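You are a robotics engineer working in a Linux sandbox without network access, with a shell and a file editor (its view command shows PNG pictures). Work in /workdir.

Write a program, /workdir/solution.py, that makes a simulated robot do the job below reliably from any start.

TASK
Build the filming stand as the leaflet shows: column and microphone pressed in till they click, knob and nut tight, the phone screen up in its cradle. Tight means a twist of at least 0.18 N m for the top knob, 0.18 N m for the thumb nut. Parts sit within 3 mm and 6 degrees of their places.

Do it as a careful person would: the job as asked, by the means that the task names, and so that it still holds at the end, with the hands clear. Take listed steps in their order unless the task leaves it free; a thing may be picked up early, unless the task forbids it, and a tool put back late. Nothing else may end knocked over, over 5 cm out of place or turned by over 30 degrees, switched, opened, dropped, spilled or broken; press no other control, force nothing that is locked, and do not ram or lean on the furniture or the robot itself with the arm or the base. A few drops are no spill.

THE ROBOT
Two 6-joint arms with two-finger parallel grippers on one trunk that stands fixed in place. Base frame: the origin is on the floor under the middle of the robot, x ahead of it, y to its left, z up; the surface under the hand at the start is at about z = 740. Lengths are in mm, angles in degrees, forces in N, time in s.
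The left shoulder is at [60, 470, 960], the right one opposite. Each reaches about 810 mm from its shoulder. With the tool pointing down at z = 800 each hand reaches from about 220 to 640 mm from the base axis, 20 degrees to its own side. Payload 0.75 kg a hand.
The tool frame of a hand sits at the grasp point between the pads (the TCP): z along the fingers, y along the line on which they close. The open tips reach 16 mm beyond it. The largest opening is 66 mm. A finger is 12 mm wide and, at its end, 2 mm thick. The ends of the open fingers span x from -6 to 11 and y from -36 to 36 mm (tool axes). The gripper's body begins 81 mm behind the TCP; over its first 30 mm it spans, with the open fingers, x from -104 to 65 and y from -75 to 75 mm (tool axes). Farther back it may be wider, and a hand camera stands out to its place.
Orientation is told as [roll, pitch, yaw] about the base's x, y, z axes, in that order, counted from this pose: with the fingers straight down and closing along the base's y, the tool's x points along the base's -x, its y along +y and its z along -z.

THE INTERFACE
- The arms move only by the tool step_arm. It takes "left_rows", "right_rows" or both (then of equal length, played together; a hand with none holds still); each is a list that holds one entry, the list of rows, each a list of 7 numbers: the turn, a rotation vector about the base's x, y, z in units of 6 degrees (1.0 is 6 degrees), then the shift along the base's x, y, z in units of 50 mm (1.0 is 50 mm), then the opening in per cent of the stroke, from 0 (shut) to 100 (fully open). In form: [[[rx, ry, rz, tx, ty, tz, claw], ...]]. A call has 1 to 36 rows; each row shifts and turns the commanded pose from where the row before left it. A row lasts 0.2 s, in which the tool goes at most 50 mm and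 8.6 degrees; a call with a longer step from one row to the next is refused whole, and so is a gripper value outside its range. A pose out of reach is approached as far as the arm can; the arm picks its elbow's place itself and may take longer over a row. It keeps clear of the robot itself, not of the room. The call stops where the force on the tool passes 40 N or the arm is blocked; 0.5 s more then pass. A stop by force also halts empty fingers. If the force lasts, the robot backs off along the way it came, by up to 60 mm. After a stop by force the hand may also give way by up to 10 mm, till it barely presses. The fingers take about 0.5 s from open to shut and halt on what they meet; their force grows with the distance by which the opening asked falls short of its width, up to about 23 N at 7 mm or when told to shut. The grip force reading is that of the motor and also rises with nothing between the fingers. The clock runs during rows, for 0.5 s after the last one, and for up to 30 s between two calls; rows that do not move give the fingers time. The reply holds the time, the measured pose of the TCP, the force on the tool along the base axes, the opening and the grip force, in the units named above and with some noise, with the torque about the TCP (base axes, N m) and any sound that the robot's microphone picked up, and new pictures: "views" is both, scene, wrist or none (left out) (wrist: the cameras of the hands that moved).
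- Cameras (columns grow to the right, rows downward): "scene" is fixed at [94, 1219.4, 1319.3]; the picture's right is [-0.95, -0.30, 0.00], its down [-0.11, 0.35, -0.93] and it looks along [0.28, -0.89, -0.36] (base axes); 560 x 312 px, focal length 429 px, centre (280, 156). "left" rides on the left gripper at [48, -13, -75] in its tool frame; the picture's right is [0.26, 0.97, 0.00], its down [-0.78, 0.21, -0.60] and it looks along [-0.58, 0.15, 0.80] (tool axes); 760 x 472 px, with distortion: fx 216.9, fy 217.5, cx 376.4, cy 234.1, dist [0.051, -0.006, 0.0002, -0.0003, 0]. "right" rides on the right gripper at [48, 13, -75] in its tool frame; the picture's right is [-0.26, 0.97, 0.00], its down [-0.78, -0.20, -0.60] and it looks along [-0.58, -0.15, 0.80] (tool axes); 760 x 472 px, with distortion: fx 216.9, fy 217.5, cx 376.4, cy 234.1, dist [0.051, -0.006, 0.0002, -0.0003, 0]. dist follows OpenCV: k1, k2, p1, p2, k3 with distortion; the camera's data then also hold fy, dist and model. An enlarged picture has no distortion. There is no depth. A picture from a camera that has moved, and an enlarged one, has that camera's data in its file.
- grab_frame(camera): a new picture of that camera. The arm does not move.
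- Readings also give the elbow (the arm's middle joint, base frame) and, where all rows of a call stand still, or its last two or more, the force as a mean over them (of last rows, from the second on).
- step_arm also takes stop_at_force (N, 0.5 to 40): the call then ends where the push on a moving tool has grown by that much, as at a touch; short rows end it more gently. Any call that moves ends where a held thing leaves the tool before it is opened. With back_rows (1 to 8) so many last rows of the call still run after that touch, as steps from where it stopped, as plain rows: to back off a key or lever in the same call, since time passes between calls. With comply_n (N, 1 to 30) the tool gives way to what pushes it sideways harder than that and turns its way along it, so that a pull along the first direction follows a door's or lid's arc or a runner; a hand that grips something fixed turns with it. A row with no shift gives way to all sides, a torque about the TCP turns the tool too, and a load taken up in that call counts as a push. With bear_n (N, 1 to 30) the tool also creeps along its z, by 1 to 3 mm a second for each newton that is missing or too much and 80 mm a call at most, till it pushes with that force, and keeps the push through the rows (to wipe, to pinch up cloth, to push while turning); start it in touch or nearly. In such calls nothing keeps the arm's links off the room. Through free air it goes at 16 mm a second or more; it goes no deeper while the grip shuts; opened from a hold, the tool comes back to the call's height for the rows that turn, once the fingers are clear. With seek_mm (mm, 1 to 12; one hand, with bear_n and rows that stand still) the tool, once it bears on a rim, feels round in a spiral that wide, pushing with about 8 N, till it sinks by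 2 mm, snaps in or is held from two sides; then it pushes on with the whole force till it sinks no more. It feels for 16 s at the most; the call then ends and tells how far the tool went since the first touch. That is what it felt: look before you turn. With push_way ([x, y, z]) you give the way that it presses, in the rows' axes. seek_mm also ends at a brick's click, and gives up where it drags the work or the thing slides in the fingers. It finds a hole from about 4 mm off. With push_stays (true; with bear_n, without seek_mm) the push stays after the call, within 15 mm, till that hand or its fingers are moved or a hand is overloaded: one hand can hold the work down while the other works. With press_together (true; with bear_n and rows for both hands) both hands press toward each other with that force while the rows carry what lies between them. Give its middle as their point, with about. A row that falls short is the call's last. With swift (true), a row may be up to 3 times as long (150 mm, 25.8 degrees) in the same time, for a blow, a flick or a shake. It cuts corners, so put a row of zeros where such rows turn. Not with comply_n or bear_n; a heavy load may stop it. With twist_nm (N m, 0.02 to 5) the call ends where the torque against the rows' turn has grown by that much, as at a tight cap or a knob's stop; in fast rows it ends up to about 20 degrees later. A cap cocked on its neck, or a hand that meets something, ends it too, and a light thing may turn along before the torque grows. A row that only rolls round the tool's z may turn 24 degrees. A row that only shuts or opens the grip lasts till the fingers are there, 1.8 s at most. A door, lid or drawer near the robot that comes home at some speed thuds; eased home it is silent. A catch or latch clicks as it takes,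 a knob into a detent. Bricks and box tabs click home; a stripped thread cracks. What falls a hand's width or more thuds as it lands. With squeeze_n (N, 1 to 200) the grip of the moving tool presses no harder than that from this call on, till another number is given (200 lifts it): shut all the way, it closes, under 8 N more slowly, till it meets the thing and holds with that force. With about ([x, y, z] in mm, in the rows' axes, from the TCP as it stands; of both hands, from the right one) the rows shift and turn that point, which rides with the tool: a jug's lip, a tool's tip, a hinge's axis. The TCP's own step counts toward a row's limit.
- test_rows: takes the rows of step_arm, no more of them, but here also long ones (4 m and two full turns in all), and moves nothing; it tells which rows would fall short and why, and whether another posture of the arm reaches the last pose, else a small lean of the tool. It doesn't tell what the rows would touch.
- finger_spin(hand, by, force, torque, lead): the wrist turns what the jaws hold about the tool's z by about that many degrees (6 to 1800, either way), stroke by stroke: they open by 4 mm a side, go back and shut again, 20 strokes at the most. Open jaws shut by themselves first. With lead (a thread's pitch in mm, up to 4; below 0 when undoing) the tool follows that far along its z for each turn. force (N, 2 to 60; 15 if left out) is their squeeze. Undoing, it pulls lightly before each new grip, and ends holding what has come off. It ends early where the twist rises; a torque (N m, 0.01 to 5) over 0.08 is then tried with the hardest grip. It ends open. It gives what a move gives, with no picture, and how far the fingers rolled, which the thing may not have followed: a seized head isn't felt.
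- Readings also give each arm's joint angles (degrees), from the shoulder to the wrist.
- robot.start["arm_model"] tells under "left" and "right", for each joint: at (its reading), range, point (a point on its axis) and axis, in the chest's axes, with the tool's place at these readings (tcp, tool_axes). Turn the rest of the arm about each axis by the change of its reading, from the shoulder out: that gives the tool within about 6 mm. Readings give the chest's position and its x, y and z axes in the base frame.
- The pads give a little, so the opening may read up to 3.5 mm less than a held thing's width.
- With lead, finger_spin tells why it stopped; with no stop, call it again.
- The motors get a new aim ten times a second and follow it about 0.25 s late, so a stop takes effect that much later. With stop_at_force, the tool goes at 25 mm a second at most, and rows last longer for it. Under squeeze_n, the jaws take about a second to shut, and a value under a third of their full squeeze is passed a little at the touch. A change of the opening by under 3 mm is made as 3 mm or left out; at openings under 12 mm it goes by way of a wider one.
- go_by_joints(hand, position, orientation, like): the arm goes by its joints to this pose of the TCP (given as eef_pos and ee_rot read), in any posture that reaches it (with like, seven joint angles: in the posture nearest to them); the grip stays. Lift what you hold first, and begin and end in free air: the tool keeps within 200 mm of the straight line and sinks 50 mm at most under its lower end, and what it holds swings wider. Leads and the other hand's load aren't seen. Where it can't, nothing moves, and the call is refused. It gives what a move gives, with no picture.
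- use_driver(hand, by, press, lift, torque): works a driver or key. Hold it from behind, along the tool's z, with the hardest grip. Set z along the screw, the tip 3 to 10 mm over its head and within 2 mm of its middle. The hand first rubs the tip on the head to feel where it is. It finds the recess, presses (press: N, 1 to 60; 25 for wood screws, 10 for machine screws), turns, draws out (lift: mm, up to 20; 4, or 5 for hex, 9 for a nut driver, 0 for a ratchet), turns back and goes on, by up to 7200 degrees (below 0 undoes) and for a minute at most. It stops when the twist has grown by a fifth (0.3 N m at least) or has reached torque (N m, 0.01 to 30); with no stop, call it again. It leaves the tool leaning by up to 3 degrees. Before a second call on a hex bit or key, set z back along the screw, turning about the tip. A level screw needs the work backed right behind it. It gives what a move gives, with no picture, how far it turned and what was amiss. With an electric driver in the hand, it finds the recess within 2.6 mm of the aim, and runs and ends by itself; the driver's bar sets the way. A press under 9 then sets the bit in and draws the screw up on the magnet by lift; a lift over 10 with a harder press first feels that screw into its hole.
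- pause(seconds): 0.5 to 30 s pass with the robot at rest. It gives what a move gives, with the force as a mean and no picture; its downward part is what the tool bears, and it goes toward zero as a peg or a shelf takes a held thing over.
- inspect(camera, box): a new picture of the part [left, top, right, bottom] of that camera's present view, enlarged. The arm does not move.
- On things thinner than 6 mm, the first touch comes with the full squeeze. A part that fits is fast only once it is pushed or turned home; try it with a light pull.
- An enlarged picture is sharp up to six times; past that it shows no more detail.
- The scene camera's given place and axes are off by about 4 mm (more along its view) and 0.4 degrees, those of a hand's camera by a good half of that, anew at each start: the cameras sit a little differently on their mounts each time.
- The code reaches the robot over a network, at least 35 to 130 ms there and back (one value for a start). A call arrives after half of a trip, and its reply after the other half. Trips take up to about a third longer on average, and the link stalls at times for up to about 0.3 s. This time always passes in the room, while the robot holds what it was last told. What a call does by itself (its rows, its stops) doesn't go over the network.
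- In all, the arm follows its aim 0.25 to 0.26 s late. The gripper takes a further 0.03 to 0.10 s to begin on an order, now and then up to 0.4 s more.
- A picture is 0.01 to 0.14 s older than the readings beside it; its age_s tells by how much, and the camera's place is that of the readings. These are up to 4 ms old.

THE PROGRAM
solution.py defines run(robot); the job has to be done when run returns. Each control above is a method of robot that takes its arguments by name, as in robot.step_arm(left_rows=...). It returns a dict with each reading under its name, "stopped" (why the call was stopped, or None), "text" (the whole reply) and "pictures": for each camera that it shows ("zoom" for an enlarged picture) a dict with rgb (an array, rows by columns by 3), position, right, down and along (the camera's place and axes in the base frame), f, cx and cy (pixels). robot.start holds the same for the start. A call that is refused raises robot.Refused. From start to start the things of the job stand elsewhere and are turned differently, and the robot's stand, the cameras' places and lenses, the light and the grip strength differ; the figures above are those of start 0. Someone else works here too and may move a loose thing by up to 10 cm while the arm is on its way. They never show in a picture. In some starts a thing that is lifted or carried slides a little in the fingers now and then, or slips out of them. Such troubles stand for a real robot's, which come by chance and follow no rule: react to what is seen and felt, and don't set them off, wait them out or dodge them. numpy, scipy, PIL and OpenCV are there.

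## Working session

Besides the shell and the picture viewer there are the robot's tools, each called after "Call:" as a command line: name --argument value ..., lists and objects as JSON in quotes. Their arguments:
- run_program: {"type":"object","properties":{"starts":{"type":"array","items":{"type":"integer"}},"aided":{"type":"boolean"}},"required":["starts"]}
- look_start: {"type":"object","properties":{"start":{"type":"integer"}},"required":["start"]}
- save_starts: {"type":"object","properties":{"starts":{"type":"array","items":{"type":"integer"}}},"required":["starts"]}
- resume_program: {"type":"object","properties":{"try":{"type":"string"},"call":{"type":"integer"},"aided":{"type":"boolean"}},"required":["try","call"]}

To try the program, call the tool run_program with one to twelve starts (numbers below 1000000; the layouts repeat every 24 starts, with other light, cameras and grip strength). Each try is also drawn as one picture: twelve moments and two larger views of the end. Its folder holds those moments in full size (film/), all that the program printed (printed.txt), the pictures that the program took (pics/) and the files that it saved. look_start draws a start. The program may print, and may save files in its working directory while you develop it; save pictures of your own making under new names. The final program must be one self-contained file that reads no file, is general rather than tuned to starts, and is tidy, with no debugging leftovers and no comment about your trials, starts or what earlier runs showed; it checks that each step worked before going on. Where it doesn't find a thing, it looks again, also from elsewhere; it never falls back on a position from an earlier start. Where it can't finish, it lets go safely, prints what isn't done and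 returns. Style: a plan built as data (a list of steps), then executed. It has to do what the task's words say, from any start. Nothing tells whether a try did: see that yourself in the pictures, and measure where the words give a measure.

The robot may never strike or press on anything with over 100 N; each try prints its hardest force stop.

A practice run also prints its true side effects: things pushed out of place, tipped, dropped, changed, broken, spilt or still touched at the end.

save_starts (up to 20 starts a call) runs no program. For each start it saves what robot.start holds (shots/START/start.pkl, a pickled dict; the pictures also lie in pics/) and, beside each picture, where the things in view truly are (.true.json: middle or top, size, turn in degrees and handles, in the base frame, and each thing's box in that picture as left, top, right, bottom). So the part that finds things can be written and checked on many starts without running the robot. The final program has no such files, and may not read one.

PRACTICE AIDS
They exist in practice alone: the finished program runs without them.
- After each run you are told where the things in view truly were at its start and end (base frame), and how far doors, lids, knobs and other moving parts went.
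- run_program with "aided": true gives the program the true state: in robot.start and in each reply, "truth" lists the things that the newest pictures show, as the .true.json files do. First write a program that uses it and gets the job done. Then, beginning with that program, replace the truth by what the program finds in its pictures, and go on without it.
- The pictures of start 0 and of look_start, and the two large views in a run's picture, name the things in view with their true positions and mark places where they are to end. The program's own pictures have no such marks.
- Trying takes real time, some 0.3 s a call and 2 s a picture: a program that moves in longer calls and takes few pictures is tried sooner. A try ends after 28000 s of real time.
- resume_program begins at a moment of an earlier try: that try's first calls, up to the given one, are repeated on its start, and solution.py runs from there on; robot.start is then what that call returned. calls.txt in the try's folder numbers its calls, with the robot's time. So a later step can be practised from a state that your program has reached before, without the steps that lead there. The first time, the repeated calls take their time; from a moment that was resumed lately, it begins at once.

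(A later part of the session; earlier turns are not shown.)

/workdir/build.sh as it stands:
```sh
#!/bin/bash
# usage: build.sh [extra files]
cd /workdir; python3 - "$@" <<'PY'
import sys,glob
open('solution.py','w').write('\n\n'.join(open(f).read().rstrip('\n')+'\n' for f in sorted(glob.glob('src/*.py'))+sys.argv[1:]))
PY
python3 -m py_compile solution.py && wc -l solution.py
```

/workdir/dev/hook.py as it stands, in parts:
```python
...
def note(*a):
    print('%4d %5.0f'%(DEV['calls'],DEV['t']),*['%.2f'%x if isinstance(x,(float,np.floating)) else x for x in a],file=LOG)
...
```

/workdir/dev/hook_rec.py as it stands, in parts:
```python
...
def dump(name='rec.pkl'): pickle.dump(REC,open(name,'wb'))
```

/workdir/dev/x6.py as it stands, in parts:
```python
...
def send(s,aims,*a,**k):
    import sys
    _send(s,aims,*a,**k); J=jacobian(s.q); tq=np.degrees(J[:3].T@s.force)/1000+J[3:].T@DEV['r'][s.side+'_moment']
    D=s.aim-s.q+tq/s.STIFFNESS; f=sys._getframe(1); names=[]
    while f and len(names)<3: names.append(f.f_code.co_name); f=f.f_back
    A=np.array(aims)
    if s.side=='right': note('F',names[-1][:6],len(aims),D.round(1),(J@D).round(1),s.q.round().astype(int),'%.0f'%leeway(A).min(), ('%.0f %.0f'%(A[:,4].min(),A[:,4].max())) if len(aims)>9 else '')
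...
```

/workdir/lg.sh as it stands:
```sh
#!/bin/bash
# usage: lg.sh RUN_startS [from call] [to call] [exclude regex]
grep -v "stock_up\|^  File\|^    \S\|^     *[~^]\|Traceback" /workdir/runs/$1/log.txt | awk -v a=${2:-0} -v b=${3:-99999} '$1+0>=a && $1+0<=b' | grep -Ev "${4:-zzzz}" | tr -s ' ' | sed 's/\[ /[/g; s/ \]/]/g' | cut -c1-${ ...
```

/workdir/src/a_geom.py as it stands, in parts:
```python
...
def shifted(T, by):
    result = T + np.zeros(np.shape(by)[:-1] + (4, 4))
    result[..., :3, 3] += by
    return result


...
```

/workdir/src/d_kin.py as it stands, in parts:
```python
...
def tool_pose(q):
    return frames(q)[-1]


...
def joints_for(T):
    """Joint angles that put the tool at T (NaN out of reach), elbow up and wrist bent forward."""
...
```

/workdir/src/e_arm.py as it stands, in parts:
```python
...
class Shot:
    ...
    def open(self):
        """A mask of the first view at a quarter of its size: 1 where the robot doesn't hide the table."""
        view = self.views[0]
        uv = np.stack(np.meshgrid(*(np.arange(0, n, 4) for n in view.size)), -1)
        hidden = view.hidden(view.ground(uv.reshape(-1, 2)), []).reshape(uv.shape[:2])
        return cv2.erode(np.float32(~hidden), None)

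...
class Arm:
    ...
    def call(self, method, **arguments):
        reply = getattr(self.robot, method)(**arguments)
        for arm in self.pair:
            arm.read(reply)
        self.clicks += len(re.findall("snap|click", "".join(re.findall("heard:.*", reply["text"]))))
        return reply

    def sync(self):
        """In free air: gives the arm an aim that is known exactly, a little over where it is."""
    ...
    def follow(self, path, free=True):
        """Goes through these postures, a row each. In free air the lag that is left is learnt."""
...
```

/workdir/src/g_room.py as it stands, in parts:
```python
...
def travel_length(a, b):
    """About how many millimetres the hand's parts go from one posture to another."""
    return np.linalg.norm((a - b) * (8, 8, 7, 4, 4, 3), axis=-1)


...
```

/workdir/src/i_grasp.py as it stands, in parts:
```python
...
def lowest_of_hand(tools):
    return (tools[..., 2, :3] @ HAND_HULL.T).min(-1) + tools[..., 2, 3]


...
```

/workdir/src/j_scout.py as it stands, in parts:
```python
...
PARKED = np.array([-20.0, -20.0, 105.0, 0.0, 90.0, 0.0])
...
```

```bash
cd /workdir && ./lg.sh 026_start13
```

```text
 34 56 STATE 0
 34 56 choose ===== column [-49. -453. 10.] r20u az140 c21 | r18u az80 c35 [0. 0. 78.] False
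 36 91 fit001 look_at column 0.94/387 | column[-0.2 0.4 1.1 2. -1.5 -0.1]
 40 96 try [1.38 -1.15 0.75] [-0.09 0.01 -0.28 -0.23 0.16 -0.03] [-1. -1. -1. -1. 1. 1.] [5. 38. 96. 15. 61. -142.]
 41 98 try [-2.23 -1.98 -2.27] [-0.17 -0.03 0.63 -0.09 -0.54 0.1] [-1. -1. -1. -1. 1. 1.] [5. 38. 96. 15. 61. -142.]
 42 99 grip 0 19.30
 44 101 fit002 look_at_load column 0.95/288 | column[0.6 0.3 2. 1.7 -0.7 -0.3]
 46 106 fit003 look_at_load column 0.87/256 | column[0.1 0.5 -1.1 -1.1 0.2 0.5]
 50 111 grip 40.10 40.40
 52 113 fit004 look_at column 0.88/362 | column[-1.3 -1.1 1.9 -0.7 -1.6 -0.]
 52 113 choose ===== column [-93. -83. 29.] l32u az-97 c0 | l60^ az-0 c24 [0. 0. 95.] True
 55 123 fit005 look_at column 0.86/293 | column[0.7 3.8 0.6 0.3 -0.1 0.2]
 59 129 grip 0 19.50
 61 131 fit006 look_at_load column 0.81/183 | column[1.3 0. 0.4 -1.9 -0.1 0.7]
 65 142 fit007 study column 0.78/335 base 0.88/733 | hand[-0.1 -0.2 -2. 0.1 -0. -0.] hand[0.3 0. -0.9 0.1 0.1 0.1] column[-4.7 -0.1 1.2 2.9 -1.2 -1.4]
 68 144 fit008 study column 0.93/307 base 0.86/720 | hand[-0.1 -0.5 -0.3 0.1 0. 0.] hand[0.2 0.7 0.8 -0.1 0.1 -0.] column[-0.1 1.3 -0.9 -0.9 -0.4 -0.4]
 70 148 try [-1.5 6.05 -16.66] [0.23 0.69 0.88 -0.95 0.08 0.42] [-1. -1. -1. -1. 1. 1.] [-53. 56. 56. 78. 45. 78.]
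 71 149 try [-1.9 5.99 -16.35] [0.14 0.72 0.97 -0.46 0.28 -0.51] [-1. -1. -1. -1. 1. 1.] [-53. 56. 56. 78. 45. 78.]
 72 151 try [-2.04 6.13 -16.23] [0.16 0.72 0.59 -1.55 0.45 0.95] [-1. -1. -1. -1. 1. 1.] [-53. 56. 56. 78. 45. 78.]
 73 153 dipped [2.79 4.83 19.65 -4.26 -4.47 0.51] 27.60
 74 154 drawn [1.82 5.76 21.17 -4.48 -4.92 0.38]
 75 157 enter 0 [-0.71 0.71 0.] sank -10.72 [-1.41 -5.85 38.32 -0.89 -0.87 -0.23]
 78 158 fit009 study column 0.60/263 base 0.45/385 | base[-0. -0.2 -0. 0. 0. 2.5] hand[-1.1 -1. 4.9 -1.4 -0.7 -0.1] hand[1.1 1.2 1. 0.1 0.6 -0.2] column[-2. -3. -1.5 -0.3 -0.6 1.2]
 80 162 try [0.39 -1.71 13.39] [-0.06 -1.19 0.27 0.24 -0.25 -0.09] [-1. -1. -1. -1. 1. 1.] [-51. 61. 41. 58. 50. 96.]
 81 164 try [-0.35 -1.59 4.52] [-0.17 -0.21 -0.14 0.42 0.07 -0.09] [-1. -1. -1. -1. 1. 1.] [-51. 61. 41. 58. 50. 96.]
 82 165 try [0.04 -1.32 3.46] [-0.07 -0.21 -0.04 0.21 -0.13 0.05] [-1. -1. -1. -1. 1. 1.] [-51. 61. 41. 58. 50. 96.]
 83 167 dipped [1.2 -3.81 34.12 -5.23 3.83 -0.25] 27.60
 84 169 drawn [3.91 -3.2 33.89 -5.4 3.86 -0.56]
 85 172 enter 1 [0.71 0.71 0.] sank -6.25 [1.05 -5.3 33.85 -0.51 -0.97 -0.46]
 88 173 fit010 study column 0.47/192 base 0.54/473 | base[0.2 1. 0. -0. 0. 0.1] hand[1. -2. 0.1 0. 0.6 -0.1] hand[-1.1 1. -1.1 0.1 -0.7 0.1] column[0.1 2.1 -1.3 -0.9 0.7 -1.4]
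 89 175 try [0.34 0.36 4.8] [0.01 -0.45 0.14 0.13 0.09 -0.47] [-1. -1. -1. -1. 1. 1.] [-53. 66. 32. 61. 56. 101.]
 90 177 try [0.14 -1.38 4.99] [-0.11 -0.41 0.34 0.78 -0.27 0.22] [-1. -1. -1. -1. 1. 1.] [-53. 66. 32. 61. 56. 101.]
 91 179 try [0.39 -0.41 4.89] [-0.03 -0.37 0.1 0.37 -0.03 0.09] [-1. -1. -1. -1. 1. 1.] [-53. 66. 32. 61. 56. 101.]
 92 181 enter 2 None sank -6.27 [3.46 -1.47 33.87 0.18 -1.11 -0.43]
 95 182 fit011 study column 0.39/158 base 0.80/722 | base[0.2 0.9 0. -0. -0. 0.1] hand[0.3 -2. -4.6 1.3 0.1 -0.] hand[-0.5 1.1 -0.5 -0. -0.2 -0.] column[-3.2 0.2 -0.5 -0. -0.9 -0.2]
 97 186 try [-0.16 -1.13 0.7] [-0.09 0.08 -0.03 0.49 -0.12 0.31] [-1. -1. -1. -1. 1. 1.] [-55. 70. 27. 68. 59. 102.]
 98 187 try [2.49 2.18 5.57] [0.28 -0.03 -1.1 -0.7 0.45 0.26] [-1. -1. -1. -1. 1. 1.] [-55. 70. 27. 68. 59. 102.]
 99 189 try [-1.16 -2.05 0.4] [-0.21 0.14 -0.1 0.43 -0.05 0.37] [-1. -1. -1. -1. 1. 1.] [-55. 70. 27. 68. 59. 102.]
 99 189 TROUBLE the left arm can't reach that far
<run_path>.Trouble: the left arm can't reach that far
 99 189 real 290.35
```

```bash
cd /workdir && ./lg.sh 026_start4 0 9999 "fit[0-9]" | cut -c1-150
```

```text
 34 58 STATE 0
 34 58 choose ===== column [222. -389. 8.] r28u az-34 c0 | r60^ az90 c4 [0. 0. 95.] True
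 40 95 try [-1.51 -0.85 -0.8] [-0.02 -0.05 0.24 -0.01 0.1 0.24] [1. -1. 1. 1. 1. -1.] [17. 45. 82. -35. 40. 77.]
 41 96 try [0.2 0.08 -0.19] [-0.03 0.07 -0.16 0.25 0.09 -0.07] [1. -1. 1. 1. 1. -1.] [17. 45. 82. -35. 40. 77.]
 42 97 grip 0 19.20
 53 118 try [-1.76 0.1 -2.22] [0.11 0.02 0.3 -0.08 -0.07 0.08] [1. -1. -1. -1. 1. 1.] [29. 45. 71. 64. 54. 87.]
 54 119 try [-1.56 -0.3 -2.32] [0.06 0.03 0.3 -0.07 -0.02 -0.14] [1. -1. -1. -1. 1. 1.] [29. 45. 71. 64. 54. 87.]
 55 121 try [-0.08 0.52 1.13] [0.02 0.07 -0.37 -0.24 0.32 0.13] [1. -1. -1. -1. 1. 1.] [29. 45. 71. 64. 54. 87.]
 56 122 dipped [-0.08 -1.19 25.89 -4.82 4.63 0.09] 27.60
 57 124 drawn [1.17 1.06 24.6 -4.98 5.48 -0.34]
 58 126 enter 0 [0.71 0.71 0.] sank 17.38 [0.03 -0.29 10.22 -0.35 0.35 -0.26]
 59 128 slide 6.00 4.22 [0.3 -0.76 5.37 0.06 -0.05 -0.25]
 60 129 slide 12.00 -0.50 [1.09 0.06 1.55 0.06 0.25 -0.41]
 62 130 grip 40.10 40.30
 65 132 seated [0.39 -0.12 1.4 0.01 0.02 -0.5]
 65 132 STATE 1
 65 132 press hold r50^ az89 c4 [0. 0. 46.]
 72 142 try [-0.71 0.6 -0.26] [0.1 0.04 -0.09 -0.23 0.05 -0.1] [-1. -1. 1. -1. 1. 1.] [30. 50. 74. 64. 46. 78.]
 73 143 try [0.14 1.64 -0.81] [0.15 0.2 -0.12 0.34 -0.27 -0.29] [-1. -1. 1. -1. 1. 1.] [30. 50. 74. 64. 46. 78.]
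 74 144 grip 0 19.20
 76 147 press 4 [0.32 -0.41 -0.22] [-0.13 0.15 -0.13] [-4.1 -0.9 8.8] 19.20
 77 148 press 7 [0.55 -0.31 -0.43] [-0.2 0.16 -0.31] [-1.8 -0.6 13.2] 19.20
 78 150 press 10 [0.45 -0.41 -0.53] [-0.19 0.2 -0.36] [-0.5 0. 16.] 19.20
 79 152 > heard: snap
 79 152 press 13 [0.05 -0.82 -1.45] [-0.34 -0.15 -0.1] [2.4 3.2 15.2] 19.20
 81 154 grip 40.10 40.30
 82 156 STATE 2
 82 156 choose ===== microphone [-181. -390. -3.] r13^ az-87 c1 | r70u az90 c0 [0. -0. 56.] True
 88 169 try [1.1 0.58 -0.51] [0.1 0.16 -0.09 -0.46 -0.22 0.74] [1. -1. -1. 1. 1. -1.] [33. 16. 141. -21. 32. -43.]
 89 171 try [0.73 -0.72 1.27] [-0.32 -0.41 0.18 0.09 -0.16 -0.49] [1. -1. -1. 1. 1. -1.] [33. 16. 141. -21. 32. -43.]
 90 172 grip 0 21.30
 100 185 try [0.76 -0.07 0.15] [-0.07 0.16 -0.15 0.23 0.18 -0.44] [1. -1. 1. -1. 1. 1.] [20. 50. 82. 87. 65. -121.]
 101 186 try [2.38 0.34 0.76] [-0.07 0.23 -0.46 0.26 0.05 -0.12] [1. -1. 1. -1. 1. 1.] [20. 50. 82. 87. 65. -121.]
 102 188 try [0.78 -0.24 -1.81] [-0.01 0.2 -0.13 -0.05 -0.2 -0.32] [1. -1. 1. -1. 1. 1.] [20. 50. 82. 87. 65. -121.]
 103 189 dipped [0.1 -0.08 13.43 -0.08 6.76 -0.09] 13.80
 104 190 drawn [-0.41 0.05 11.63 -0.06 7.5 -0.13]
 105 193 enter 0 [1. 0. 0.] sank 12.44 [-0.37 -0.46 1.36 0.09 0.4 -0.26]
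 107 194 grip 42.60 42.40
 110 196 seated [-0.43 0.1 1.54 0.01 0.34 -0.]
 110 196 STATE 3
 110 196 press hold r60u az70 c0 [5.64 -2.05 85.]
 117 206 try [-0.08 -0.27 -2.07] [-0.03 0.25 0.04 0.36 0.08 -0.47] [-1. -1. 1. -1. 1. 1.] [27. 36. 99. 98. 36. -125.]
 118 207 try [0.58 0.22 -0.07] [-0.05 0.12 -0.34 -0.68 0.08 0.82] [-1. -1. 1. -1. 1. 1.] [27. 36. 99. 98. 36. -125.]
 119 208 grip 0 0.00
 121 211 press 4 [1.93 -2.76 -0.65] [-0.25 0.32 -0.46] [-2.1 -0.7 9.] 0.00
 122 213 > heard: snap
 122 213 press 7 [0.34 0.12 -1.74] [-0.55 -0.18 -0.01] [-0.3 0.5 12.] 0.00
 124 215 grip 20 20.00
 125 217 STATE 4
 125 217 choose ===== short spacer [-131. 184. 1.] l60u az-114 c0 | l60u az-91 c4 [0. 0. 43.] True
 131 231 try [1.14 0.21 0.12] [0.07 -0. -0.15 0.11 -0.04 0.06] [1. -1. 1. 1. 1. -1.] [-26. 39. 109. -73. 66. 144.]
 132 232 try [0.49 -0.35 1.37] [0.07 0.01 -0.16 -0.05 0.35 0.09] [1. -1. 1. 1. 1. -1.] [-26. 39. 109. -73. 66. 144.]
 133 234 grip 0 28.90
 144 252 try [2.54 1.96 2.53] [0.33 0. -0.29 -0.26 0.18 0.25] [-1. -1. -1. 1. 1. -1.] [-37. 48. 44. -54. 59. 72.]
 145 254 try [-0.75 -1.46 0.93] [-0.13 -0.08 0.18 -0.35 -0.31 0.39] [-1. -1. -1. 1. 1. -1.] [-37. 48. 44. -54. 59. 72.]
 146 256 try [0.7 -0.35 -1.33] [0.04 0.59 -0.97 0.3 0.51 -0.66] [-1. -1. -1. 1. 1. -1.] [-37. 48. 44. -54. 59. 72.]
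 147 257 enter 0 None sank -0.70 [-1.52 -0.85 160.1 -0.05 0.6 0.03]
 152 262 try [-2.21 -0.14 0.75] [-0.07 -0.33 0.59 -0.48 0.02 0.68] [-1. -1. -1. 1. 1. -1.] [-37. 42. 58. -65. 52. 88.]
 153 263 try [0.09 0.4 -1.88] [0.04 0.05 0.25 -0.22 -0.07 0.14] [-1. -1. -1. 1. 1. -1.] [-37. 42. 58. -65. 52. 88.]
 154 265 try [0.98 0.19 1.39] [0.06 0.07 -0.4 0.25 0.14 -0.24] [-1. -1. -1. 1. 1. -1.] [-37. 42. 58. -65. 52. 88.]
 155 267 dipped [1.02 0.84 159.6 -5.42 5.44 0.2] 159.40
 156 268 drawn [-0.38 -0.51 155.6 -4.66 4.97 -0.18]
 157 270 enter 1 [0.71 0.71 0.] sank -0.63 [-1.12 -0.97 160.03 -0.24 0.25 0.07]
 162 275 try [1.27 0.48 3.5] [0.08 -0.13 -0.29 0.08 0. -0.22] [-1. 1. -1. 1. 1. -1.] [-39. 47. 44. -46. 57. 69.]
 163 276 try [0.64 1. 0.73] [0.04 -0.18 0.12 0.29 -0.06 -0.46] [-1. 1. -1. 1. 1. -1.] [-39. 47. 44. -46. 57. 69.]
 164 278 try [-0.46 0.27 1.55] [-0.02 -0.21 0.1 0.09 0.04 -0.07] [-1. 1. -1. 1. 1. -1.] [-39. 47. 44. -46. 57. 69.]
 165 280 dipped [-1.81 1.94 160.63 -4.99 -4.69 -0.04] 159.40
 166 281 drawn [0.61 0.35 159.49 -5.16 -4.74 -0.59]
 167 283 enter 2 [-0.71 0.71 0.] sank 4.62 [-0.08 -0.15 154.78 0.18 0.2 0.11]
 168 285 slide 6.00 148.78 [0.23 0.34 148.09 0.11 0.18 0.04]
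 169 286 slide 12.00 136.09 [0.2 0.85 135.52 0.2 0.09 0.14]
 170 288 slide 18 117.52 [-0.13 0.12 118.61 0.22 0.17 0.23]
 171 289 slide 18 100.61 [-0.26 0.11 101.48 0.24 0.12 0.3]
 172 291 slide 18 83.48 [-0.36 0.43 84.76 0.26 0.11 0.23]
 173 292 slide 18 66.76 [-0.18 0.61 65.8 0.21 0.05 0.22]
 174 294 slide 18 47.80 [0.28 1.01 46.44 0.26 -0.23 0.27]
 175 296 slide 18 28.44 [-0.28 0.85 28.54 0.54 -0.16 0.2]
 176 297 slide 18 10.54 [-0.56 0.83 13.97 0.57 0.19 0.14]
 177 299 slide 18 -3.00 [-0.96 1.02 2.25 0.66 0.17 -0.1]
 178 300 slide 18 -3.00 [-1.12 1.07 2.16 0.72 0.24 -0.08]
 179 303 slide 5.00 -2.84 [-1.15 1.37 0.23 0.75 0.29 0.07]
 181 305 grip 49.60 49.90
 184 307 seated [-0.32 -0.17 0.82 0.05 0.05 -0.06]
 184 307 STATE 5
 184 307 choose ===== yoke [96. 364. 0.] l55u az57 c57 | l55u az-1 c4 [0. 40. 9.] True
 191 322 try [0.16 -0.17 -0.95] [-0.08 0.24 -0.09 0.3 0.07 -0.27] [-1. -1. 1. -1. 1. 1.] [-40. 57. 74. 60. 74. -128.]
 192 324 try [-0.99 0.27 -0.27] [-0.01 -0.1 0.2 -0.16 -0.02 -0.14] [-1. -1. 1. -1. 1. 1.] [-40. 57. 74. 60. 74. -128.]
 193 326 grip 0 33.30
 205 350 try [-2.69 -1.65 4.09] [-0.29 -0.49 0.25 0.08 -0.07 -0.25] [-1. -1. -1. -1. 1. 1.] [-65. 50. 43. 55. 69. -78.]
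 206 352 try [-0.93 -0.88 0.55] [-0.08 0.12 -0.42 -0.27 0.23 0.06] [-1. -1. -1. -1. 1. 1.] [-65. 50. 43. 55. 69. -78.]
 207 353 try [0.84 1.37 -4.12] [0.18 0.01 0.6 -0.12 -0.32 0.03] [-1. -1. -1. -1. 1. 1.] [-65. 50. 43. 55. 69. -78.]
 208 355 enter 0 None sank 4.10 [0.96 0.47 100.3 0.05 0.01 0.2]
 209 356 slide 6.00 94.30 [0.85 0.18 95.94 -0.05 0.09 0.1]
 210 357 slide 12.00 83.94 [0.83 0.26 86.05 0.07 0.02 0.23]
 211 359 slide 18 68.05 [0.64 0.24 69. -0.06 0.2 0.]
 212 361 slide 18 51.00 [0.78 0.23 53.08 -0.1 0.3 0.02]
 213 362 slide 18 35.08 [0.8 0.22 37.73 -0.08 0.34 0.1]
 214 364 slide 18 19.73 [0.59 0.33 19.88 0.04 -0.08 0.11]
 215 365 slide 18 1.88 [0.16 -0.28 4.45 0.09 0.3 0.26]
 216 367 slide 18 -3.00 [-0.07 -0.48 0.08 -0.29 0.12 0.26]
 218 369 grip 54.00 54.10
 221 371 seated [-0.36 0.38 -0.17 0.17 -0.02 -0.34]
 221 371 STATE 6
 221 371 choose ===== long spacer [-22. 388. -0.] l60u az-131 c15 | l60u az-90 c6 [0. 0. 38.] True
 228 386 grip 0 28.90
 240 410 try [-0.14 0.78 -2.43] [0.08 0.05 0.33 -0.19 0.06 0.52] [-1. -1. -1. 1. 1. -1.] [-37. 50. 42. -54. 61. 71.]
 241 411 try [0.36 -0.12 -4.14] [0.05 0.55 -0.34 -0.05 0.23 -0.47] [-1. -1. -1. 1. 1. -1.] [-37. 50. 42. -54. 61. 71.]
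 242 413 try [0.63 0.16 -4.22] [0.15 0.28 0.47 -0.86 -0.24 0.24] [-1. -1. -1. 1. 1. -1.] [-37. 50. 42. -54. 61. 71.]
 243 414 enter 0 None sank 0.94 [0.17 0.21 87.46 -0.24 0.07 0.09]
 248 418 try [-0.97 1.13 -2.29] [0.05 -0.27 1.02 -0.68 -0.24 0.99] [-1. -1. -1. 1. 1. -1.] [-36. 44. 56. -65. 53. 88.]
 249 420 try [1.07 -0.6 3.17] [0.05 0.14 -0.67 -0. 0.21 0.] [-1. -1. -1. 1. 1. -1.] [-36. 44. 56. -65. 53. 88.]
 250 422 try [0.15 0.24 -2.58] [0.03 0.13 0.24 -0.24 -0.1 -0.02] [-1. -1. -1. 1. 1. -1.] [-36. 44. 56. -65. 53. 88.]
 251 423 dipped [1.46 1.64 88.53 -4.82 5.03 0.21] 88.40
 252 425 drawn [-2.21 -2. 91.61 -4.96 5.3 0.37]
 253 427 enter 1 [0.71 0.71 0.] sank 2.89 [0.62 0.44 85.51 -0.36 -0.01 -0.11]
 254 428 slide 6.00 79.51 [0.48 0.09 80.96 -0.28 -0.03 0.3]
 255 429 slide 12.00 68.96 [0.27 -0.04 72.96 -0.34 0.01 0.22]
 256 431 slide 18 54.96 [0.77 0.14 58.26 -0.29 -0.05 0.17]
 257 433 slide 18 40.26 [-0.05 0.03 43.39 -0.32 0.02 -0.06]
 258 434 slide 18 25.39 [0.39 0.09 29.7 -0.33 0.05 -0.03]
 259 436 slide 18 11.70 [0.42 0.22 17.23 -0.25 0.09 0.17]
 260 437 slide 18 -0.77 [-0.25 -0.12 5. 0.27 0.36 0.18]
 261 439 slide 18 -3.00 [-0.04 -0.05 0.23 0.12 0.25 0.14]
 263 440 grip 49.60 49.90
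 266 442 seated [-0.17 -0.54 0.13 -0.26 -0.24 -0.02]
 266 442 STATE 7
 266 442 choose ===== boom [-12. 270. 0.] l45^ az-89 c22 | l45^ az-90 c16 [20. 0. 9.] True
 273 458 try [1.81 -0.6 1.85] [0. -0.14 -0.13 -0.25 0. 0.23] [1. -1. 1. 1. 1. -1.] [-11. 40. 106. -66. 50. -48.]
 274 459 try [1.1 -1. 0.62] [-0.09 -0. -0.11 -0.27 -0.09 0.22] [1. -1. 1. 1. 1. -1.] [-11. 40. 106. -66. 50. -48.]
 275 461 grip 0 31.20
 285 473 try [-0.62 1.24 5.25] [0.05 -0.31 -0.48 0.25 0.76 -0.5] [-1. 1. -1. 1. 1. -1.] [-38. 50. 39. -36. 66. -121.]
 286 475 try [-1.12 -0.58 2.95] [-0.11 0.02 -0.64 0.25 0.59 -0.58] [-1. 1. -1. 1. 1. -1.] [-38. 50. 39. -36. 66. -121.]
 287 477 try [-1.29 -0.07 -4.1] [-0.07 -0.16 1.05 -0.22 -0.56 0.3] [-1. 1. -1. 1. 1. -1.] [-38. 50. 39. -36. 66. -121.]
 288 478 enter 0 None sank 11.31 [-0.04 1.15 2.09 0.4 -0.11 0.06]
 289 480 slide 6.00 -3.00 [-0.82 1. 1.22 0.04 0.34 -0.51]
 290 482 slide 5.00 -3.00 [-0.79 1.04 1.13 -0.52 0.35 -0.35]
 291 484 slide 5.00 -3.00 [-1.1 0.74 1.08 -0.4 0.25 -0.78]
 292 487 slide 5.00 -3.00 [-1.01 0.74 1.03 -0.43 0.35 -0.64]
 293 490 slide 5.00 -3.00 [-0.99 0.89 0.94 -0.14 0.18 -0.53]
 295 492 grip 51.60 51.20
 298 494 seated [-0.01 -0.19 1.11 -0.43 -2.38 -0.28]
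 298 494 STATE 8
 298 494 choose ===== washer [49. -297. -0.] r26u az59 c13 | r26u az69 c9 [0. -0. 8.] True
 304 510 try [0.69 0.99 1.42] [0.06 -0.08 -0.21 -0.12 0.27 0.13] [-1. -1. 1. -1. 1. 1.] [7. 34. 105. 41. 31. -87.]
 305 511 try [0.1 0.03 -0.49] [0.1 0.06 -0.05 -0.36 -0.12 0.44] [-1. -1. 1. -1. 1. 1.] [7. 34. 105. 41. 31. -87.]
 306 513 grip 0 28.60
 317 535 try [-1.54 -0.55 3.56] [0.09 -0.63 0.5 -0.11 -0.06 0.2] [1. 1. -1. -1. 1. 1.] [39. 42. 41. 13. 75. -31.]
 318 537 try [0.29 -0.85 8.99] [0.06 -0.61 -0.5 -0.45 0.38 0.29] [1. 1. -1. -1. 1. 1.] [39. 42. 41. 13. 75. -31.]
 319 538 try [-0.56 0.07 -3.15] [0.07 -0.28 1.1 -0.06 -0.82 -0.11] [1. 1. -1. -1. 1. 1.] [39. 42. 41. 13. 75. -31.]
 320 540 enter 0 None sank 5.25 [0.23 0.36 16.65 -0.07 0.06 0.]
 321 541 slide 6.00 10.65 [0.11 0.27 15.05 -0.07 0.12 0.1]
 322 543 slide 5.00 10.05 [0.01 -0.33 11.34 -0.04 0.15 0.41]
 323 544 slide 10.00 1.34 [0.47 0.1 -0.17 0.26 -0.08 0.28]
 325 546 grip 50 49.70
 328 548 seated [-0.07 0.1 0.59 0.07 -1.75 -0.]
 328 548 STATE 9
 328 548 real 763.05
```

```bash
cd /workdir && for f in dev/x1.py dev/x2.py dev/x3.py dev/x4.py dev/x6.py; do echo "# $f"; cat $f; done | cut -c1-220; head -30 runs/026_start13/calls.txt | cut -c1-200
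```

```text
# dev/x1.py
def run(robot):
    both=[]; a=XArm(robot,'right',both); b=XArm(robot,'left',both)
    b.go(pose((330,330,1030),toolR(-10,0)))
    R=toolR(50,30); P=np.array([470,-10,758+14.])
    a.claw=0
    a.go(pose(P+[0,0,120],R)); a.go(pose(P+[0,0,15],R),line=True); a.note('above')
    print(a.settle(pose(P+[0,0,8],R),4,0)); a.note('settled')
    print(a.settle(pose(P+[1,0,6],R),2,0)); print(a.settle(pose(P+[0,-.5,4],R),2,0))
    q0=a.q.copy(); lag=a.aim-a.q; T0=a.true()
    for dz in(2,4,6,8,12,16,24,32,44,56,70):
        r=a.send([a.ik(shifted(T0,-Z*dz))+lag]*2); a.note('dz%d'%dz); a.extra()
        if r['stopped'] or abs(a.force[2])>28: break
    a.send(a.path(a.aim,a.ik(shifted(T0,Z*10))+lag)); a.note('up')
    print(a.settle(pose(P+[0,0,8],R),2,0)); a.note('settled')
    # stop_at_force
    T0=a.true(); lag=a.aim-a.q
    r=a.send([a.ik(shifted(T0,-Z*dz))+lag for dz in range(3,45,3)],stop_at_force=3); a.note('saf'); a.extra()
    a.aim=a.q.copy(); a.go(pose(P+[0,0,20],R)); print(a.settle(pose(P+[0,0,8],R),2,0)); a.note('settled'); print(a.bias)
    a.take(robot.go_by_joints(hand='right',position=list(map(float,tool_pose(a.sh,a.aim)[:3,3]+[0,0,20])),orientation=list(map(float,R2rpy(tool_pose(a.sh,a.aim)[:3,:3])))))
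    a.aim=joints_for(a.sh,shifted(tool_pose(a.sh,a.aim),Z*20),a.q); a.note('goj'); a.bias=a.BIAS.copy()
    print(a.settle(pose(P+[0,0,4],R),2,0)); a.note('settled'); print(a.bias)
    for n in(5,15,25):
        r=a.send([a.aim]*8,bear_n=n,push_way=[0,0,-1]); a.note('bear%d'%n); a.extra()
        a.take(robot.pause(seconds=.5)); a.note('pause')
    a.aim=a.q.copy(); a.go(pose(P+[0,0,20],R)); a.note('up'); print(a.settle(pose(P+[0,0,20],R),2,0)); a.note('settled'); print(a.bias)
    T=shifted(tool_pose(a.sh,a.q),Z*60)
    a.take(robot.go_by_joints(hand='right',position=list(map(float,T[:3,3])),orientation=list(map(float,R2rpy(T[:3,:3]))))); a.aim=joints_for(a.sh,T,a.q); a.bias=a.BIAS.copy()
    # the base: held by its big socket
    a.claw=100; R=toolR(0,25); P=np.array([555,5,746+32.])
    R=toolR(90,35) if 0 else toolR(0,45)
    a.go(pose(P+[-20,0,90],R)); a.go(pose(P+[0,0,30],R),line=True); a.settle(pose(P,R),2); a.note('socket')
    a.grip(0); a.note('grip'); T0=a.true(); lag=a.bias
    for name,w in(('x',-X),('y',Y),('z',Z)):
        T0=a.true()
        for d in(5,10,20,30,45,60):
            r=a.send([a.ik(shifted(T0,w*d))+lag]*3); a.note('%s%d'%(name,d)); a.extra()
            if r['stopped'] or norm(a.true()[:3,3]-T0[:3,3])>14: break
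        T1=a.true(); T1[2,3]=T0[2,3]
        a.send(a.path(a.aim,a.ik(T1)+lag)); a.note('relax')
    a.grip(100); a.go(shifted(a.true(),Z*100),line=True)
    pickle.dump(a.log,open('log.pkl','wb'))
# dev/x2.py
def run(robot):
    both=[]; a=XArm(robot,'right',both); b=XArm(robot,'left',both); sync(a); sync(b)
    b.go(pose((330,330,1030),toolR(-10,0)))
    T=pose((555,5,980),toolR(45,52)); a.go(shifted(T,Z*30)); a.go(T,line=True,v=8)
    def rep(tag): print('%-8s'%tag,gap(T,a.true()),'lag',a.aim-a.q,a.last['right_joint angles'])
    for i in range(6): a.send([a.aim]); rep('zero1')
    for i in range(3): a.send([a.aim]*10); rep('zero10')
    for i in range(6): a.send([a.aim+1e-3*(-1)**i]); rep('tiny1')
    for i in range(3): a.send([a.aim+1e-3*(-1)**k for k in range(10)]); rep('tiny10')
    a.go(shifted(T,Z*30))
    # the base: held by its big socket
    a.claw=100; P=np.array([555,5,746+34.]); R=toolR(0,60)
    a.go(pose(P+[-20,0,90],R)); a.go(pose(P+[0,0,30],R),line=True); a.go(pose(P,R),line=True,v=10); a.note('socket')
    a.grip(0); a.note('grip')
    for name,w in(('x',-X),('y',Y),('z',Z)):
        T0=a.true(); q0=a.q.copy(); d=np.linalg.solve(jacobian(a.sh,q0),np.r_[w,0,0,0])
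        for f in(2,4,7,10,14,19,25):
            c=q0+a.bias+a.BAND*np.sign(d)+wrench(a,w*f)
            r=a.send(a.path(a.aim,c)+[c]*2); a.note('%s%d'%(name,f))
            if r['stopped']: a.aim=a.q.copy()
            if r['stopped'] or norm(a.true()[:3,3]-T0[:3,3])>12: break
        T1=a.true(); T1[2,3]=T0[2,3]
        a.send(a.path(a.aim,a.ik(T1)+a.bias)); a.note('relax')
    a.grip(100); a.go(shifted(a.true(),Z*100),line=True)
    # the yoke, held at several distances from its middle
    a.go(watch(a,(600,300,800),65,45,500))
    R0=toolR(90,0)
    for off in(0,25,50):
        T=pose((625-28,328+off,746+17),toolR(-90,15)); b.claw=85
        b.go(shifted(T,Z*100)); b.go(shifted(T,Z*25),line=True); b.go(T,line=True,v=8); b.note('yoke'); b.grip(0); b.note('grip')
        b.go(shifted(T,Z*50),line=True,v=8); b.note('lift'); b.take(robot.pause(seconds=3)); b.note('wait'); snap(a,(625,328,800),130)
        b.go(T,line=True,v=8); b.grip(85); b.go(shifted(T,Z*60),line=True)
# dev/x3.py
def run(robot):
    both=[]; a=XArm(robot,'right',both); b=XArm(robot,'left',both); sync(a); sync(b)
    S=apply(BASE,[55.1,0,41.6])
    b.go(watch(b,S+Z*10,-55,45,230,(0,-.5,1)))
    P=BT['column']; u=P[:3,2]; az=np.degrees(np.arctan2(-u[1],-u[0]))
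    g=pick(a,P,pose(apply(P,[0,0,100])+Z*2,toolR(az,30)),45)
    a.go(shifted(a.true(),[-40,0,130]),line=True)
    for k in range(4):
        T=pose(S,yaw=90*k)@inv(g)
        if T[0,2]>.5: break
    print(a.ik(T))
    a.go(shifted(T,Z*90)); hover(a,shifted(T,Z*3)); snap(b,S,30,'hover'); snap(a,S,40,'hover'); a.note('hover')
    r=a.send([a.aim]*4,bear_n=20,seek_mm=4,push_way=[0,0,-1]); a.note('seek'); a.extra(); print('rel',gap(T,a.true())); snap(b,S,30,'seek'); snap(a,S,40,'seek')
    a.take(robot.pause(seconds=.5)); a.note('pause')
    a.aim=a.q.copy()
    r=a.send([a.aim]*8,bear_n=28,push_way=[0,0,-1]); a.note('bear'); a.extra(); print('rel',gap(T,a.true())); snap(b,S,30,'bear')
# dev/x4.py
def _run(robot):
    arms=[]; a=Arm(robot,'right',arms); Arm(robot,'left',arms); a.sync(); rng=np.random.default_rng(0); out={}
    def gbj(aim):
        T=a.shoulder@tool_pose(aim); ang=Rotation.from_matrix((T@DOWN)[:3,:3]).as_euler('xyz',degrees=True)
        a.call('go_by_joints',hand='right',position=T[:3,3].tolist(),orientation=ang.tolist(),like=np.insert(aim*a.signs,2,0).tolist()); a.aim=aim
    for name,T in (('level',shifted(aimed(90,80),(480,-110,900))),('45',shifted(aimed(40,45),(480,-110,900)))):
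        q0=a.joints(T); a.follow(np.linspace(a.q,q0,18)[1:]); a.settle(T,.01,3); note(name,a.q,a.lag.T)
        for m in ('slow','fast','vfast','joints'):
            E=[]; t=DEV['t']
            for i in range(7):
                g=shifted(T,rng.normal(0,.3,3)); q=a.joints(g); H={'slow':5,'fast':6,'vfast':14,'joints':5}[m]
                ru=a.joints(shifted(g,H*Z))-q; sg=np.where(ru<0,-1,1); ru=sg*np.maximum(np.abs(ru),(0.12,0.15,0.15,0.3,0.3,0.3))
                up=q+ru+a.lag[:,0]+sg*a.lag[:,1]; dn=q+a.lag[:,0]-sg*a.lag[:,1]
                if m=='slow': a.send([up,up,dn+ru/2,dn,dn])
                elif m=='joints': a.send([up,up]); gbj(dn)
                else: a.send([up,up,dn,dn])
                e1=apply(a.hand.T,PINCH)-apply(g,PINCH); dq=a.q-q
                a.call('pause',seconds=1); E.append(np.r_[e1,apply(a.hand.T,PINCH)-apply(g,PINCH)-e1,dq])
            E=np.array(E); note(m,'mean',E.mean(0),'\n       sd',E.std(0),(DEV['t']-t)/7)
# dev/x6.py
_send=Arm.send
def send(s,aims,*a,**k):
    import sys
    _send(s,aims,*a,**k); J=jacobian(s.q); tq=np.degrees(J[:3].T@s.force)/1000+J[3:].T@DEV['r'][s.side+'_moment']
    D=s.aim-s.q+tq/s.STIFFNESS; f=sys._getframe(1); names=[]
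    while f and len(names)<3: names.append(f.f_code.co_name); f=f.f_back
    A=np.array(aims)
    if s.side=='right': note('F',names[-1][:6],len(aims),D.round(1),(J@D).round(1),s.q.round().astype(int),'%.0f'%leeway(A).min(), ('%.0f %.0f'%(A[:,4].min(),A[:,4].max())) if len(aims)>9 else '')
Arm.send=send
1 0.9 s go_by_joints
2 1.8 s go_by_joints
3 4.2 s step_arm
4 4.3 s grab_frame
5 4.5 s inspect
6 8.5 s step_arm
7 8.6 s grab_frame
8 8.7 s inspect
9 12.0 s step_arm
10 12.1 s grab_frame
11 12.2 s inspect
12 19.0 s step_arm
13 19.1 s grab_frame
14 19.3 s inspect
15 24.1 s step_arm
16 24.2 s grab_frame
17 24.3 s inspect
18 28.2 s step_arm
19 33.0 s step_arm
20 33.1 s grab_frame
21 33.2 s inspect
22 37.2 s step_arm
23 37.3 s grab_frame
24 37.5 s inspect
25 40.7 s step_arm
26 40.8 s grab_frame
27 40.9 s inspect
28 47.8 s step_arm
29 47.9 s grab_frame
30 48.0 s inspect
```

```bash
cd /workdir && cat >> dev/hook.py <<'E'
SENDS=open('sends.pkl','wb')
_send=Arm.send
def _logged_send(s,aims,*a,**k):
    import sys
    f=sys._getframe(1); names=[]
    while f and len(names)<4: names.append(f.f_code.co_name); f=f.f_back
    rec=dict(side=s.side,aim0=s.aim.copy(),q0=s.q.copy(),aims=np.array(aims),held=s.held and s.held.name,who=names,tag=DEV.get('tag'),lag=s.lag.copy())
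    try: _send(s,aims,*a,**k)
    finally:
        pickle.dump(rec|dict(q=s.q.copy(),aim=s.aim.copy(),force=s.force,moment=DEV['r'][s.side+'_moment'],call=DEV['calls'],t=DEV['t']),SENDS); SENDS.flush()
Arm.send=_logged_send
E
cat > dev/x7.py <<'E'
def _run(robot):
    arms=[]; a=Arm(robot,'right',arms); b=Arm(robot,'left',arms); a.sync(); b.sync(); rng=np.random.default_rng(0)
    b.follow(np.linspace(b.q,PARKED,10))
    def go(q,pace=40): a.send(np.linspace(a.aim,q,int(travel_length(a.aim,q)/pace)+2)[1:])
    for name,q0 in (('ext',np.array([39,40,41,13,75,-31.])),('mid',np.array([29,35,71,64,54,87.]))):
        DEV['tag']='go'; go(q0); T=tool_pose(q0)
        for mode,H,n,hold in (('a',10,3,1),('b',10,8,1),('c',20,4,1),('d',10,3,5)):
            for i in range(6):
                up=joints_for(shifted(T,H*Z)); up=q0+np.sign(up-q0)*np.maximum(np.abs(up-q0),np.array([.5,2.2,1.5,1,1,1])*H/10)
                DEV['tag']='up'; a.send(np.linspace(a.aim,up,4)[1:]); 
                DEV['tag']=name+mode; a.send(np.vstack([np.linspace(up,q0,n+1)[1:]]+[q0]*hold)); e=a.aim-a.q; p=tool_pose(a.q)[:3,3]-T[:3,3]
                if i<2: a.call('pause',seconds=2)
                note(name,mode,e,p,(a.aim-a.q-e) if i<2 else '')
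        for d in [-1]*12+[1]*12:
            DEV['tag']=name+'h'; a.send([a.aim+d*np.array([.1,.3,.2,.2,.2,.2])]*2); note(name,'h',d,a.aim-a.q,a.q)
    for i in range(70):
        while True:
            q=rng.uniform([-40,-20,30,-100,20,-150],[45,60,130,100,100,150]); path=np.linspace(a.aim,q,12); P=(a.shoulder@tool_pose(path))
            if lowest_of_hand(P).min()>1000-100 and P[:,1,3].max()<50 and P[:,0,3].max()<640 and P[:,0,3].min()>250: break
        DEV['tag']='far'; go(q)
        for k in range(2):
            DEV['tag']='near'; d=rng.choice([-1,1],6)*np.array([.8,2.6,2,1.5,1.5,1.5])*rng.uniform(.9,1.4); a.send(np.vstack([np.linspace(a.aim,a.aim+d,5)[1:],a.aim+d]))
E
./build.sh dev/hook.py dev/x7.py
```

```text
2128 solution.py
```

Call:
run_program --starts '[4,13]'

```text
start 4: the program ran to its end; ended at 322 s after 189 calls; force stops 0; side effects: none; picture: runs/027_start4/film.png
truly, at the start (base frame, mm): short spacer middle [334.0, 139.0, 773.0], turned 156.0 degrees; long spacer middle [443.0, 343.0, 783.0], turned -41.0 degrees; lamp yoke middle [585.0, 303.0, 754.0], turned 57.0 degrees; spot lamp middle [584.0, -289.0, 769.0], turned 24.0 degrees; spot lamp middle [534.0, -433.0, 769.0], turned 117.0 degrees; camera boom middle [453.0, 205.0, 774.0], turned 0.0 degrees; thick washer middle [514.0, -342.0, 750.0], turned -3.0 degrees; counterweight middle [518.0, -203.0, 752.0], turned 8.0 degrees; counterweight middle [512.0, -290.0, 752.0], turned -93.0 degrees; phone cradle middle [331.0, 285.0, 753.0], turned 104.0 degrees; phone middle [375.0, -245.0, 762.0], turned -90.0 degrees; square column middle [598.0, -371.0, 758.0], turned -36.0 degrees; top knob middle [452.0, -377.0, 758.0], turned -141.0 degrees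; thumb nut middle [448.0, -208.0, 754.0], turned -92.0 degrees; microphone middle [281.0, -398.0, 750.0], turned 18.0 degrees; stand base middle [450.0, -45.0, 767.0], turned -90.0 degrees
truly, at the end (base frame, mm): short spacer middle [334.0, 139.0, 773.0], turned 156.0 degrees; long spacer middle [443.0, 343.0, 783.0], turned -41.0 degrees; lamp yoke middle [585.0, 303.0, 754.0], turned 57.0 degrees; spot lamp middle [584.0, -289.0, 769.0], turned 24.0 degrees; spot lamp middle [534.0, -433.0, 769.0], turned 117.0 degrees; camera boom middle [453.0, 205.0, 774.0], turned 0.0 degrees; thick washer middle [514.0, -342.0, 750.0], turned -3.0 degrees; counterweight middle [518.0, -203.0, 752.0], turned 8.0 degrees; counterweight middle [512.0, -290.0, 752.0], turned -93.0 degrees; phone cradle middle [331.0, 285.0, 753.0], turned 104.0 degrees; phone middle [375.0, -245.0, 762.0], turned -90.0 degrees; square column middle [598.0, -371.0, 758.0], turned -36.0 degrees; top knob middle [452.0, -377.0, 758.0], turned -141.0 degrees; thumb nut middle [448.0, -208.0, 754.0], turned -92.0 degrees; microphone middle [281.0, -398.0, 750.0], turned 18.0 degrees
ims,*a,**k)
         ~~~~~^^^^^^^^^^^^^^^
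  File "solution.py", line 925, in send
    raise Trouble(f"the {self.side} arm was stopped ({reply['stopped']})")
<run_path>.Trouble: the right arm was stopped (stopped in row 3 (right hand): the arm was blocked; the commanded pose is now the measured one)

start 13: the program ran to its end; ended at 327 s after 188 calls; force stops 0; side effects: none; picture: runs/027_start13/film.png
truly, at the start (base frame, mm): short spacer middle [465.0, 205.0, 773.0], turned -90.0 degrees; long spacer middle [425.0, -55.0, 783.0], turned -7.0 degrees; lamp yoke middle [668.0, 258.0, 754.0], turned 90.0 degrees; spot lamp middle [701.0, -217.0, 769.0], turned 152.0 degrees; spot lamp middle [654.0, -368.0, 769.0], turned 119.0 degrees; camera boom middle [553.0, 255.0, 774.0], turned 0.0 degrees; thick washer middle [575.0, -295.0, 750.0], turned -90.0 degrees; counterweight middle [579.0, -163.0, 752.0], turned -127.0 degrees; counterweight middle [575.0, -225.0, 752.0], turned -90.0 degrees; phone cradle middle [443.0, 411.0, 753.0], turned 117.0 degrees; phone middle [475.0, -195.0, 762.0], turned -90.0 degrees; square column middle [440.0, -370.0, 756.0], turned -54.0 degrees; top knob middle [630.0, -280.0, 758.0], turned -82.0 degrees; thumb nut middle [439.0, -293.0, 754.0], turned 67.0 degrees; microphone middle [517.0, -293.0, 756.0], turned 11.0 degrees; stand base middle [550.0, 5.0, 767.0], turned -90.0 degrees
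truly, at the end (base frame, mm): short spacer middle [465.0, 205.0, 773.0], turned -90.0 degrees; long spacer middle [425.0, -55.0, 783.0], turned -7.0 degrees; lamp yoke middle [668.0, 258.0, 754.0], turned 90.0 degrees; spot lamp middle [701.0, -217.0, 769.0], turned 152.0 degrees; spot lamp middle [654.0, -368.0, 769.0], turned 119.0 degrees; camera boom middle [553.0, 255.0, 774.0], turned 0.0 degrees; thick washer middle [575.0, -295.0, 750.0], turned -90.0 degrees; counterweight middle [579.0, -163.0, 752.0], turned -127.0 degrees; counterweight middle [575.0, -225.0, 752.0], turned -90.0 degrees; phone cradle middle [443.0, 411.0, 753.0], turned 117.0 degrees; phone middle [475.0, -195.0, 762.0], turned -90.0 degrees; square column middle [440.0, -370.0, 756.0], turned -54.0 degrees; top knob middle [630.0, -280.0, 758.0], turned -82.0 degrees; thumb nut middle [439.0, -293.0, 754.0], turned 67.0 degrees; microphone middle [517.0, -293.0, 756.0], turned 11.0 degrees
^^^^^^^^^
  File "solution.py", line 925, in send
    raise Trouble(f"the {self.side} arm was stopped ({reply['stopped']})")
<run_path>.Trouble: the right arm was stopped (stopped in row 20 (right hand): the arm was blocked (forearm on something outside); the commanded pose is now the measured one)
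```

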